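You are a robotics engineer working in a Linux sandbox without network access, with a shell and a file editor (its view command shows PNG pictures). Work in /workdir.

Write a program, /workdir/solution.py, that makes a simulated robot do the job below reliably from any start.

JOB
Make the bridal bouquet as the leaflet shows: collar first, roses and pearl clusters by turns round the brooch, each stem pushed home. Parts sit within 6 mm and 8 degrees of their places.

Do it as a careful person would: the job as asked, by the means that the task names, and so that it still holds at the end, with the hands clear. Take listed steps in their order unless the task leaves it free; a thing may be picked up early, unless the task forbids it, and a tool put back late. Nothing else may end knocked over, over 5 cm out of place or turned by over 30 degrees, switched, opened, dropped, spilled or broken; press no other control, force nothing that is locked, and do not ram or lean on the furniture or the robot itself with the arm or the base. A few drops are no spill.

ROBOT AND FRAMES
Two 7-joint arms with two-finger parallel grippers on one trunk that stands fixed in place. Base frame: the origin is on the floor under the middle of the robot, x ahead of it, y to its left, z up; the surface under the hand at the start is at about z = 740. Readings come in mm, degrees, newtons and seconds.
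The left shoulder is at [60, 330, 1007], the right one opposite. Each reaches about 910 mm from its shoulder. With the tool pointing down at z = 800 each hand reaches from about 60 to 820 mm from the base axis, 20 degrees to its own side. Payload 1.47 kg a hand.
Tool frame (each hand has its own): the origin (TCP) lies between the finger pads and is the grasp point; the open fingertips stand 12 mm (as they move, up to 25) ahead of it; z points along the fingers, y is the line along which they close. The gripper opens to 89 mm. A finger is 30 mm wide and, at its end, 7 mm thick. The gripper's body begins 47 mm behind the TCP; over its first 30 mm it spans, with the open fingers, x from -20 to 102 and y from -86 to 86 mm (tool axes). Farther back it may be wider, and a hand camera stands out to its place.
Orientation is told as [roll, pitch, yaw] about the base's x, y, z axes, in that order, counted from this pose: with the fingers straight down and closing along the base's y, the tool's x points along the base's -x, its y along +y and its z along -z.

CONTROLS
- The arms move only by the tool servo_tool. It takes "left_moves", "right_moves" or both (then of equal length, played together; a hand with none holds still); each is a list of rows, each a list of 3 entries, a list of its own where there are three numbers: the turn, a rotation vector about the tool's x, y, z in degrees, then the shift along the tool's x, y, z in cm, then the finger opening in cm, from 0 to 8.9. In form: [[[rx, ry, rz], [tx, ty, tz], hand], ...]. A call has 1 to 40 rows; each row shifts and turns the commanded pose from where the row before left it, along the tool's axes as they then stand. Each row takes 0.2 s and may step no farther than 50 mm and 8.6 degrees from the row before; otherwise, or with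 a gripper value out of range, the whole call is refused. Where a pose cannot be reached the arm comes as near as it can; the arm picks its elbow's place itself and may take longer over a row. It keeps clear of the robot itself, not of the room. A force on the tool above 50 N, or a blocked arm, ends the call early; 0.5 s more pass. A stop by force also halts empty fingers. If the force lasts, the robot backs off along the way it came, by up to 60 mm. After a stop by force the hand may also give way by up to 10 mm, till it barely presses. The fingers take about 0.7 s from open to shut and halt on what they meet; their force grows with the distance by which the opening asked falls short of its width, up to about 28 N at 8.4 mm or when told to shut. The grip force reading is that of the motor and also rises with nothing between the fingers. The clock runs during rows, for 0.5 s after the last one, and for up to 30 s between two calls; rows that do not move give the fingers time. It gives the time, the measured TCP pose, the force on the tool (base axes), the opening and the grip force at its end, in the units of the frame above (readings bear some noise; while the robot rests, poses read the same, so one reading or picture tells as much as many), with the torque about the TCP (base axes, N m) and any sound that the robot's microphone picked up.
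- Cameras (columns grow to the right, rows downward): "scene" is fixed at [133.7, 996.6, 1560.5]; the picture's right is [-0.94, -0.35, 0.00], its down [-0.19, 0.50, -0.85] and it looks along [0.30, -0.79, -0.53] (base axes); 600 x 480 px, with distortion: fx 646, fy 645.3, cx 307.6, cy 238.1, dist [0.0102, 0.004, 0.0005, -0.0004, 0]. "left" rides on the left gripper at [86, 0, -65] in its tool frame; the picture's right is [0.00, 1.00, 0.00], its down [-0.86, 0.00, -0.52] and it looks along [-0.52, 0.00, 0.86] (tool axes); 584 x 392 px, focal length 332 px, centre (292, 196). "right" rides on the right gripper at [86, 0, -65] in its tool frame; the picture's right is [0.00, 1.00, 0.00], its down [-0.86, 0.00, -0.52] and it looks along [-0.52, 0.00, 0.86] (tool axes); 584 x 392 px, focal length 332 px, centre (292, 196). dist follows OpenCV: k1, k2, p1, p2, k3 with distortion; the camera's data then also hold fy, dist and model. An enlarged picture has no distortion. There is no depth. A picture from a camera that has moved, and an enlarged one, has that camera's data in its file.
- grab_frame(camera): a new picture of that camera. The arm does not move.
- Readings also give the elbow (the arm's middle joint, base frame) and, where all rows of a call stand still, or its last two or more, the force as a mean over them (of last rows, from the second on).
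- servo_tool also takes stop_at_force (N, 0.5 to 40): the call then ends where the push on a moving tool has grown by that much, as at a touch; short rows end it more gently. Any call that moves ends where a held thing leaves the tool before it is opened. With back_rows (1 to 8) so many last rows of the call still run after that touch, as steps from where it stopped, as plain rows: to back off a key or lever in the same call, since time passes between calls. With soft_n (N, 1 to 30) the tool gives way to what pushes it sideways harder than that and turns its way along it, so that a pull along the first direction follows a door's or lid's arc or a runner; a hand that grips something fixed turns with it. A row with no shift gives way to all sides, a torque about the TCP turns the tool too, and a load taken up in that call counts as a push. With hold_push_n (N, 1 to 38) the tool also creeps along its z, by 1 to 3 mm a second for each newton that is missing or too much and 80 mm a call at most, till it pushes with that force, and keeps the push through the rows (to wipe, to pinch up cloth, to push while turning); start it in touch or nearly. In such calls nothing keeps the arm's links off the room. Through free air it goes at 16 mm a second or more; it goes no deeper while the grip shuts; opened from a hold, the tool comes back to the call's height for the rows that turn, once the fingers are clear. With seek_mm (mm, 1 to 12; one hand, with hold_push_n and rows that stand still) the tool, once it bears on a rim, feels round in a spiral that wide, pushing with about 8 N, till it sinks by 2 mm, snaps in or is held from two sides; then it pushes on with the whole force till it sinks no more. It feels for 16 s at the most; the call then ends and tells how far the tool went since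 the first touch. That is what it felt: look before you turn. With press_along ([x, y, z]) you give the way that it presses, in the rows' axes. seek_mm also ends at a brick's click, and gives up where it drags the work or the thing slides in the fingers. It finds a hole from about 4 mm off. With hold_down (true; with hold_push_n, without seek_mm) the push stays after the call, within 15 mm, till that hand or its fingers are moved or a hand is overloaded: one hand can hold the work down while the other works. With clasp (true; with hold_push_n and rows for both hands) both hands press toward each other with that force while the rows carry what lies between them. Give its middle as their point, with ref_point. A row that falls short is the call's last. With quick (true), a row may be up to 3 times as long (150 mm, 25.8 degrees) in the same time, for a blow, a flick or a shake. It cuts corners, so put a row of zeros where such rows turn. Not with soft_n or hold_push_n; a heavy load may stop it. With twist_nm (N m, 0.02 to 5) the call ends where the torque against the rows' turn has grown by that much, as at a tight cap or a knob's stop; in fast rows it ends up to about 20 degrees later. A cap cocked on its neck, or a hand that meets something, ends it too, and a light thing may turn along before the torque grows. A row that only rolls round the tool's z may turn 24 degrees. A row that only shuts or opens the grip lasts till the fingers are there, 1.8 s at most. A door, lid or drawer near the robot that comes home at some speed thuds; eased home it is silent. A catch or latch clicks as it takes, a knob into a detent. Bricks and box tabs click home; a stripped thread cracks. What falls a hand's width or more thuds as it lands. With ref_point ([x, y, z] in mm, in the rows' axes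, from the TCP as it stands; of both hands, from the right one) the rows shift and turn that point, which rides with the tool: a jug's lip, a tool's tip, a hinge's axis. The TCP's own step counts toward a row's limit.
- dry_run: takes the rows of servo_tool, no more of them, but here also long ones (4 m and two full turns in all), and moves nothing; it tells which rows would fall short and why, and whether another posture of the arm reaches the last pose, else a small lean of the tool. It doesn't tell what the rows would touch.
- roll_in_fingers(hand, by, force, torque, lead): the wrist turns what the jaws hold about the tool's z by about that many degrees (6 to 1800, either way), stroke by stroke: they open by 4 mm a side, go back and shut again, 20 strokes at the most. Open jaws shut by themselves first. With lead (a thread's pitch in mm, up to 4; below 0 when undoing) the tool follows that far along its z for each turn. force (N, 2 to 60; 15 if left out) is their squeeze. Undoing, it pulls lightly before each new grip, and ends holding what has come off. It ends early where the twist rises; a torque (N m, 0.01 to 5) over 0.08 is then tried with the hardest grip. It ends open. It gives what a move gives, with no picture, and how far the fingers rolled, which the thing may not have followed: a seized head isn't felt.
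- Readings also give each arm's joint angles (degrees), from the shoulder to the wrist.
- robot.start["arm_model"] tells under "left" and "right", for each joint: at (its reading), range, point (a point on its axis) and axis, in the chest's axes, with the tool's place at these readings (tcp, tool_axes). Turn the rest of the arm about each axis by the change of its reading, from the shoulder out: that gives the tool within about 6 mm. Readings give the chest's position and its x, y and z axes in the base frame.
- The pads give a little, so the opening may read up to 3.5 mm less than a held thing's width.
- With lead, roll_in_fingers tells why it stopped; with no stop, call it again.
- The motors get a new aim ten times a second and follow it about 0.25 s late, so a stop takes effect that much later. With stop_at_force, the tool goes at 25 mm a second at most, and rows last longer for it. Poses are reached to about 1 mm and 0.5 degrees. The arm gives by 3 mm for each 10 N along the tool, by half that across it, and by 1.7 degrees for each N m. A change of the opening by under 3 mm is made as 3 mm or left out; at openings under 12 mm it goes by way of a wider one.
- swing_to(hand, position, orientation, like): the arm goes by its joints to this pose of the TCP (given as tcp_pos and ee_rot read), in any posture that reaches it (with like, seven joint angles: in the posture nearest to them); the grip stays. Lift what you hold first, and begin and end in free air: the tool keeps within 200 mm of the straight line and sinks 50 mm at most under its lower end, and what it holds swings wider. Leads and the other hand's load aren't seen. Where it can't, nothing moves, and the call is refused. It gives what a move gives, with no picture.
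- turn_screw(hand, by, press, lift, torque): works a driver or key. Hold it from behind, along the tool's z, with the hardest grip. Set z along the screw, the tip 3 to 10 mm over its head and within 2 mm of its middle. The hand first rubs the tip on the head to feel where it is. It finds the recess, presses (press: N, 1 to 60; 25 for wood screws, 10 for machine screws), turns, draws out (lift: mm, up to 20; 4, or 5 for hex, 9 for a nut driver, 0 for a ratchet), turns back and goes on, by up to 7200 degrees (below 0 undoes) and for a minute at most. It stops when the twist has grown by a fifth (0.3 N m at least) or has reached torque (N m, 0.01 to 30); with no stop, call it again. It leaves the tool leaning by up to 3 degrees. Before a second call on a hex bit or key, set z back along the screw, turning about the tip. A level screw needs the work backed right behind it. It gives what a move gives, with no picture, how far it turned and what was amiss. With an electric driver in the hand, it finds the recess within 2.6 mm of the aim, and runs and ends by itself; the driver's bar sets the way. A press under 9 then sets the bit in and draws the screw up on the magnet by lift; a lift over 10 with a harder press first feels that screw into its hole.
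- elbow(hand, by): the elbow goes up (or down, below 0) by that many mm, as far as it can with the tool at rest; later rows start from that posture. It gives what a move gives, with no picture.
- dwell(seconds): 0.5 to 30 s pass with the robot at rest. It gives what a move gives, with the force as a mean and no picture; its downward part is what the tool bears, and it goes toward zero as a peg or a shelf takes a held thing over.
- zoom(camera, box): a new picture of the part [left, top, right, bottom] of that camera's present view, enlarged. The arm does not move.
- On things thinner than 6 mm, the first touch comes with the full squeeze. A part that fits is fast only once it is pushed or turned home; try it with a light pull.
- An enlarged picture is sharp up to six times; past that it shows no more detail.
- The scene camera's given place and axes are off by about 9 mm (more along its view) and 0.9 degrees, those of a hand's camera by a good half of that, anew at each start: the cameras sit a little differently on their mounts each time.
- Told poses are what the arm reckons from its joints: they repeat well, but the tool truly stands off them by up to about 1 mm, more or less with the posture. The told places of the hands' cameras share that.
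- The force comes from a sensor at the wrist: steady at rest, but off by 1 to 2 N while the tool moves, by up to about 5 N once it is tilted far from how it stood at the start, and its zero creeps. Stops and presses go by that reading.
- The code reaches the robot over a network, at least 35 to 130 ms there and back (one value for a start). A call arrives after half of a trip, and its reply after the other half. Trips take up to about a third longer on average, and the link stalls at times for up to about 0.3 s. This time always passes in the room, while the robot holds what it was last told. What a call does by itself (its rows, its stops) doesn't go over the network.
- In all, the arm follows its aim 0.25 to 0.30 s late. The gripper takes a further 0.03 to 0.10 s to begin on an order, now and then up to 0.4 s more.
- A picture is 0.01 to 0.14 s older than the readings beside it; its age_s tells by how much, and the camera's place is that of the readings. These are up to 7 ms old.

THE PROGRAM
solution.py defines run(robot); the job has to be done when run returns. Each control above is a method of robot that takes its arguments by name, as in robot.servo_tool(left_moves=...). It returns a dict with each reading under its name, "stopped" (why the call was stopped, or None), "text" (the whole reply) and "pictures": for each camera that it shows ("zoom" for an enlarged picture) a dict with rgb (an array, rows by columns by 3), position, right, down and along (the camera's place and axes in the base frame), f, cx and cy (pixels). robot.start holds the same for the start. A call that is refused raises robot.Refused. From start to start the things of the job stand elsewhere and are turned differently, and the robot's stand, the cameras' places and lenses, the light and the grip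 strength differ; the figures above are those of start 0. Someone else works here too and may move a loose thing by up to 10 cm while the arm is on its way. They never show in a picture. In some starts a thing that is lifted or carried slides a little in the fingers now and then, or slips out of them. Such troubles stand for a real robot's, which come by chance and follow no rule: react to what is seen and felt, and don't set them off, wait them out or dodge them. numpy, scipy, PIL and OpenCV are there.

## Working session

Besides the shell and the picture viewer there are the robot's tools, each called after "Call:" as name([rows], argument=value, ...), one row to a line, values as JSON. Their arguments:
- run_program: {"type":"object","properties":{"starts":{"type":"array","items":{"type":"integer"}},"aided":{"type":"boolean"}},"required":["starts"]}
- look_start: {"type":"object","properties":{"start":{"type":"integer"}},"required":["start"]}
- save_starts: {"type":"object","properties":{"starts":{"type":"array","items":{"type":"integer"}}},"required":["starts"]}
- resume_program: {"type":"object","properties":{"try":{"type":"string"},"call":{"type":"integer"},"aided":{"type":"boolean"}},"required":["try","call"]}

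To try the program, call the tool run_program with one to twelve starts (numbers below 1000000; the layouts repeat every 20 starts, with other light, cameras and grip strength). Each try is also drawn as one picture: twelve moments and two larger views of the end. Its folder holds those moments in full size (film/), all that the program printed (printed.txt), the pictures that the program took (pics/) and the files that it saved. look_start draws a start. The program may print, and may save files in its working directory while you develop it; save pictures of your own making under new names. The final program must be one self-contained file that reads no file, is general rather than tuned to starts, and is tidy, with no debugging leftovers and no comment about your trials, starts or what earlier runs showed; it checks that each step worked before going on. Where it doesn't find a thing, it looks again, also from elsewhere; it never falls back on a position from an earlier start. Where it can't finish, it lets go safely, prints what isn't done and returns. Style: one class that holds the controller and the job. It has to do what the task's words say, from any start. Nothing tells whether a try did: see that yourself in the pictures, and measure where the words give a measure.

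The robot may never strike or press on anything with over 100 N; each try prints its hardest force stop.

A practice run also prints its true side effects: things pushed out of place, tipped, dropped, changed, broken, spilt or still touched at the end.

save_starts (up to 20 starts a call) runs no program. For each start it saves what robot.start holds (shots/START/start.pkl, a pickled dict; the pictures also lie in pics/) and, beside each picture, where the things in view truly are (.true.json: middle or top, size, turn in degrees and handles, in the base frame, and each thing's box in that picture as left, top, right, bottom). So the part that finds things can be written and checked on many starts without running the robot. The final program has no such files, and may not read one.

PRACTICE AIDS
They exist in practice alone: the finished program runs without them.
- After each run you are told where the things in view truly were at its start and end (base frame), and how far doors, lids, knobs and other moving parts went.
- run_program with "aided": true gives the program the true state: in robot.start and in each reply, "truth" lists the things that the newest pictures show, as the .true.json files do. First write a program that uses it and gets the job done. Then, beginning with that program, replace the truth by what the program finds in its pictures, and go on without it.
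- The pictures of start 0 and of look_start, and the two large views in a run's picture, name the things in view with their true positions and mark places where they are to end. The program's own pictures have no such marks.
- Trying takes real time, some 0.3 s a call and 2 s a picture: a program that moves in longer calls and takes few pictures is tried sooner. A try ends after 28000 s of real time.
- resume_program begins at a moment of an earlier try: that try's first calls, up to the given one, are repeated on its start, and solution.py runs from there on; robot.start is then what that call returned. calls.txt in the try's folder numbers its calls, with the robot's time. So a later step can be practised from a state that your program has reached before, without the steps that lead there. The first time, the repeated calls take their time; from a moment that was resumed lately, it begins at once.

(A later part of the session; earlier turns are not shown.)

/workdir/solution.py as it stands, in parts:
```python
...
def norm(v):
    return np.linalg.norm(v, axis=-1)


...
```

```bash
cd /workdir && cat > dev/measure.py <<'EOF'
import numpy as np
# start | holder x y turn | collar | then rose, cluster, rose, cluster, rose, cluster, brooch (true middles at the end)
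D='''1000 565 -83 -168 565 -82 839 531 -90 867 554 -118 870 577 -49 867 540 -56 870 589 -108 867 601 -74 870 568 -82 889
1021 514 -160 -37 514 -160 839 546 -146 867 518 -124 870 485 -139 867 543 -182 870 510 -195 867 480 -174 870 516 -161 889
1042 510 -137 169 510 -137 839 475 -130 867 497 -102 870 532 -110 867 486 -165 870 521 -169 868 546 -143 870 510 -135 890
1063 527 -262 -131 528 -262 839 493 -256 867 503 -290 870 539 -295 867 515 -227 870 550 -236 867 563 -268 870 530 -262 889
1084 418 -116 -66 419 -114 839 383 -111 867 403 -81 870 432 -147 868 455 -119 870 439 -87 867 397 -145 870 421 -115 889
1105 494 -194 83 494 -193 839 461 -207 867 464 -171 870 521 -215 867 489 -230 870 498 -159 867 528 -180 870 492 -195 890
1126 598 -107 -114 598 -106 839 613 -76 867 583 -141 870 619 -136 867 577 -78 870 564 -111 867 635 -103 870 601 -108 889
1147 490 -205 88 490 -204 839 460 -221 867 489 -242 870 520 -223 867 459 -185 870 492 -170 867 523 -187 870 493 -204 889
1168 530 -215 -104 530 -216 839 563 -206 868 556 -241 870 504 -191 867 538 -179 870 521 -249 868 494 -226 870 531 -215 890
1189 375 -50 -4 376 -49 839 356 -79 867 391 -83 870 410 -53 867 396 -19 870 360 -18 867 338 -46 870 377 -49 889
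1210 474 -84 -142 474 -83 839 501 -63 867 468 -48 870 478 -119 867 508 -99 870 441 -71 867 444 -107 870 471 -85 889
1231 467 -107 -170 467 -106 839 501 -101 867 491 -135 870 444 -80 868 479 -72 870 455 -140 867 431 -113 870 465 -107 890
1252 460 -78 60 461 -77 839 478 -47 867 442 -110 870 478 -108 867 442 -46 870 425 -77 868 497 -78 870 461 -77 890
1273 384 -161 -146 384 -161 839 355 -181 868 414 -140 870 381 -126 868 387 -198 870 415 -177 867 351 -145 870 386 -161 889
1294 532 -232 29 531 -232 839 563 -216 867 532 -195 870 531 -267 868 563 -251 870 502 -214 867 500 -251 870 534 -233 889
1315 476 -131 -56 477 -131 839 441 -134 867 460 -165 870 492 -100 867 455 -101 870 496 -160 867 512 -129 870 477 -131 890
1336 570 -154 88 571 -154 839 539 -171 867 569 -191 870 571 -119 867 539 -134 870 600 -172 867 602 -136 870 572 -154 890
1357 522 -45 154 523 -45 839 551 -25 868 555 -61 870 524 -80 867 519 -8 870 491 -30 867 492 -66 870 524 -44 889
1378 487 -56 -93 488 -57 839 518 -40 867 489 -19 870 486 -91 867 518 -76 870 458 -37 867 454 -72 870 490 -55 889
1399 500 -133 68 500 -132 839 465 -138 867 477 -104 870 521 -160 868 486 -167 870 513 -100 867 536 -127 870 501 -132 890'''
worst=np.zeros(3)
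for l in D.split('\n'):
    v=np.array(l.split(),float); c=np.array([v[1],v[2],823.3]); P=v[7:].reshape(7,3); off=[];ang=[];ks=[]
    for p,m in zip(P,[42,45]*3+[51]):
        k=int(round((np.degrees(np.arctan2(*(p-c)[1::-1]))-v[3])/60))%6; h=np.radians(v[3]+60*k); t=np.radians(36*(m!=51))
        a=np.array([np.cos(h)*np.sin(t),np.sin(h)*np.sin(t),np.cos(t)]); d=p-(c+15*a); ks.append(k)
        off.append(np.linalg.norm(d-m*a)); ang.append(np.degrees(np.arccos(d@a/np.linalg.norm(d))))
    ok=len(set(ks[:6]))==6 and len({k%2 for k in ks[0:6:2]})==1
    r=[np.hypot(v[4]-v[1],v[5]-v[2]),max(off),max(ang)]; worst=np.maximum(worst,r)
    if not ok: print(v[0],'NOT ALTERNATING')
print('worst: collar off centre %.1f mm, stem %.1f mm, stem lean %.1f deg'%tuple(worst))
EOF
python3 dev/measure.py; cmp solution.py runs/034_start1399/solution.py && cmp solution.py runs/033_start1000/solution.py && echo same; python3 dev/lint.py; grep -n -i "start [0-9]\|trial\|debug\|TODO" solution.py; cat runs/03[34]*/printed.txt | sort | uniq -c
python3 - <<'EOF'
import cv2,glob,numpy as np
ims=[cv2.resize(cv2.imread(sorted(glob.glob(r+'/pics/*.png'))[-2]),(280,188)) for r in sorted(glob.glob('/workdir/runs/034_*'))]
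cv2.imwrite('/workdir/pics/ends2.png',np.vstack([np.hstack(ims[:5]),np.hstack(ims[5:])]))
EOF
```

```text
worst: collar off centre 2.2 mm, stem 3.6 mm, stem lean 4.9 deg
same
unused ['run', '__init__']
once []
[]
      5 Setback with the collar: it slipped out of the fingers.
      1 Setback with the collar: the collar did not come down on its ledge.
      1 Setback with the pearl cluster: no way leads to the pose that is needed.
      1 Setback with the pearl cluster: the pearl cluster slid in the fingers.
      1 Setback with the rose: the rose did not go home in its socket.
      1 Setback with the rose: the rose slid in the fingers.
      4 Setback with the rose: the views of the held rose do not agree.
     20 The bouquet is made.
```

View /workdir/pics/ends2.png

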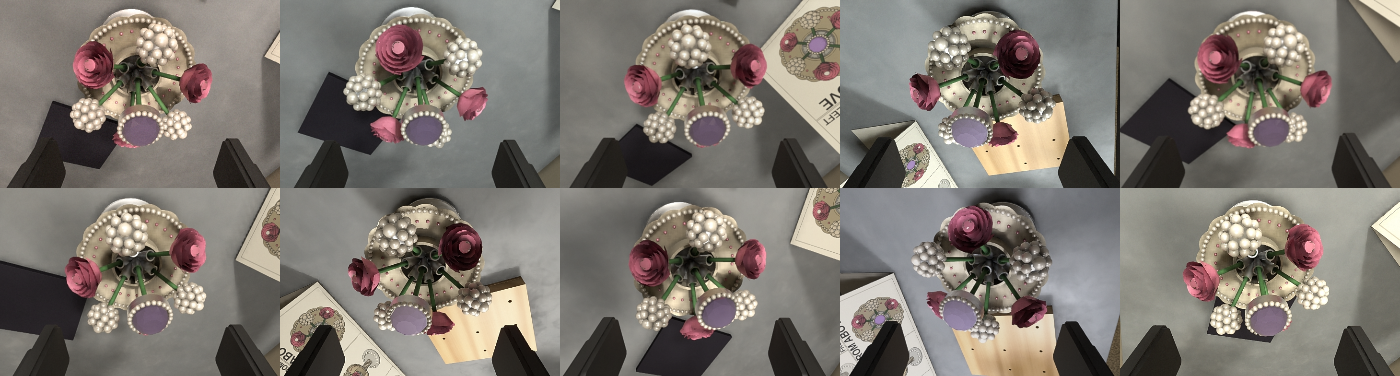

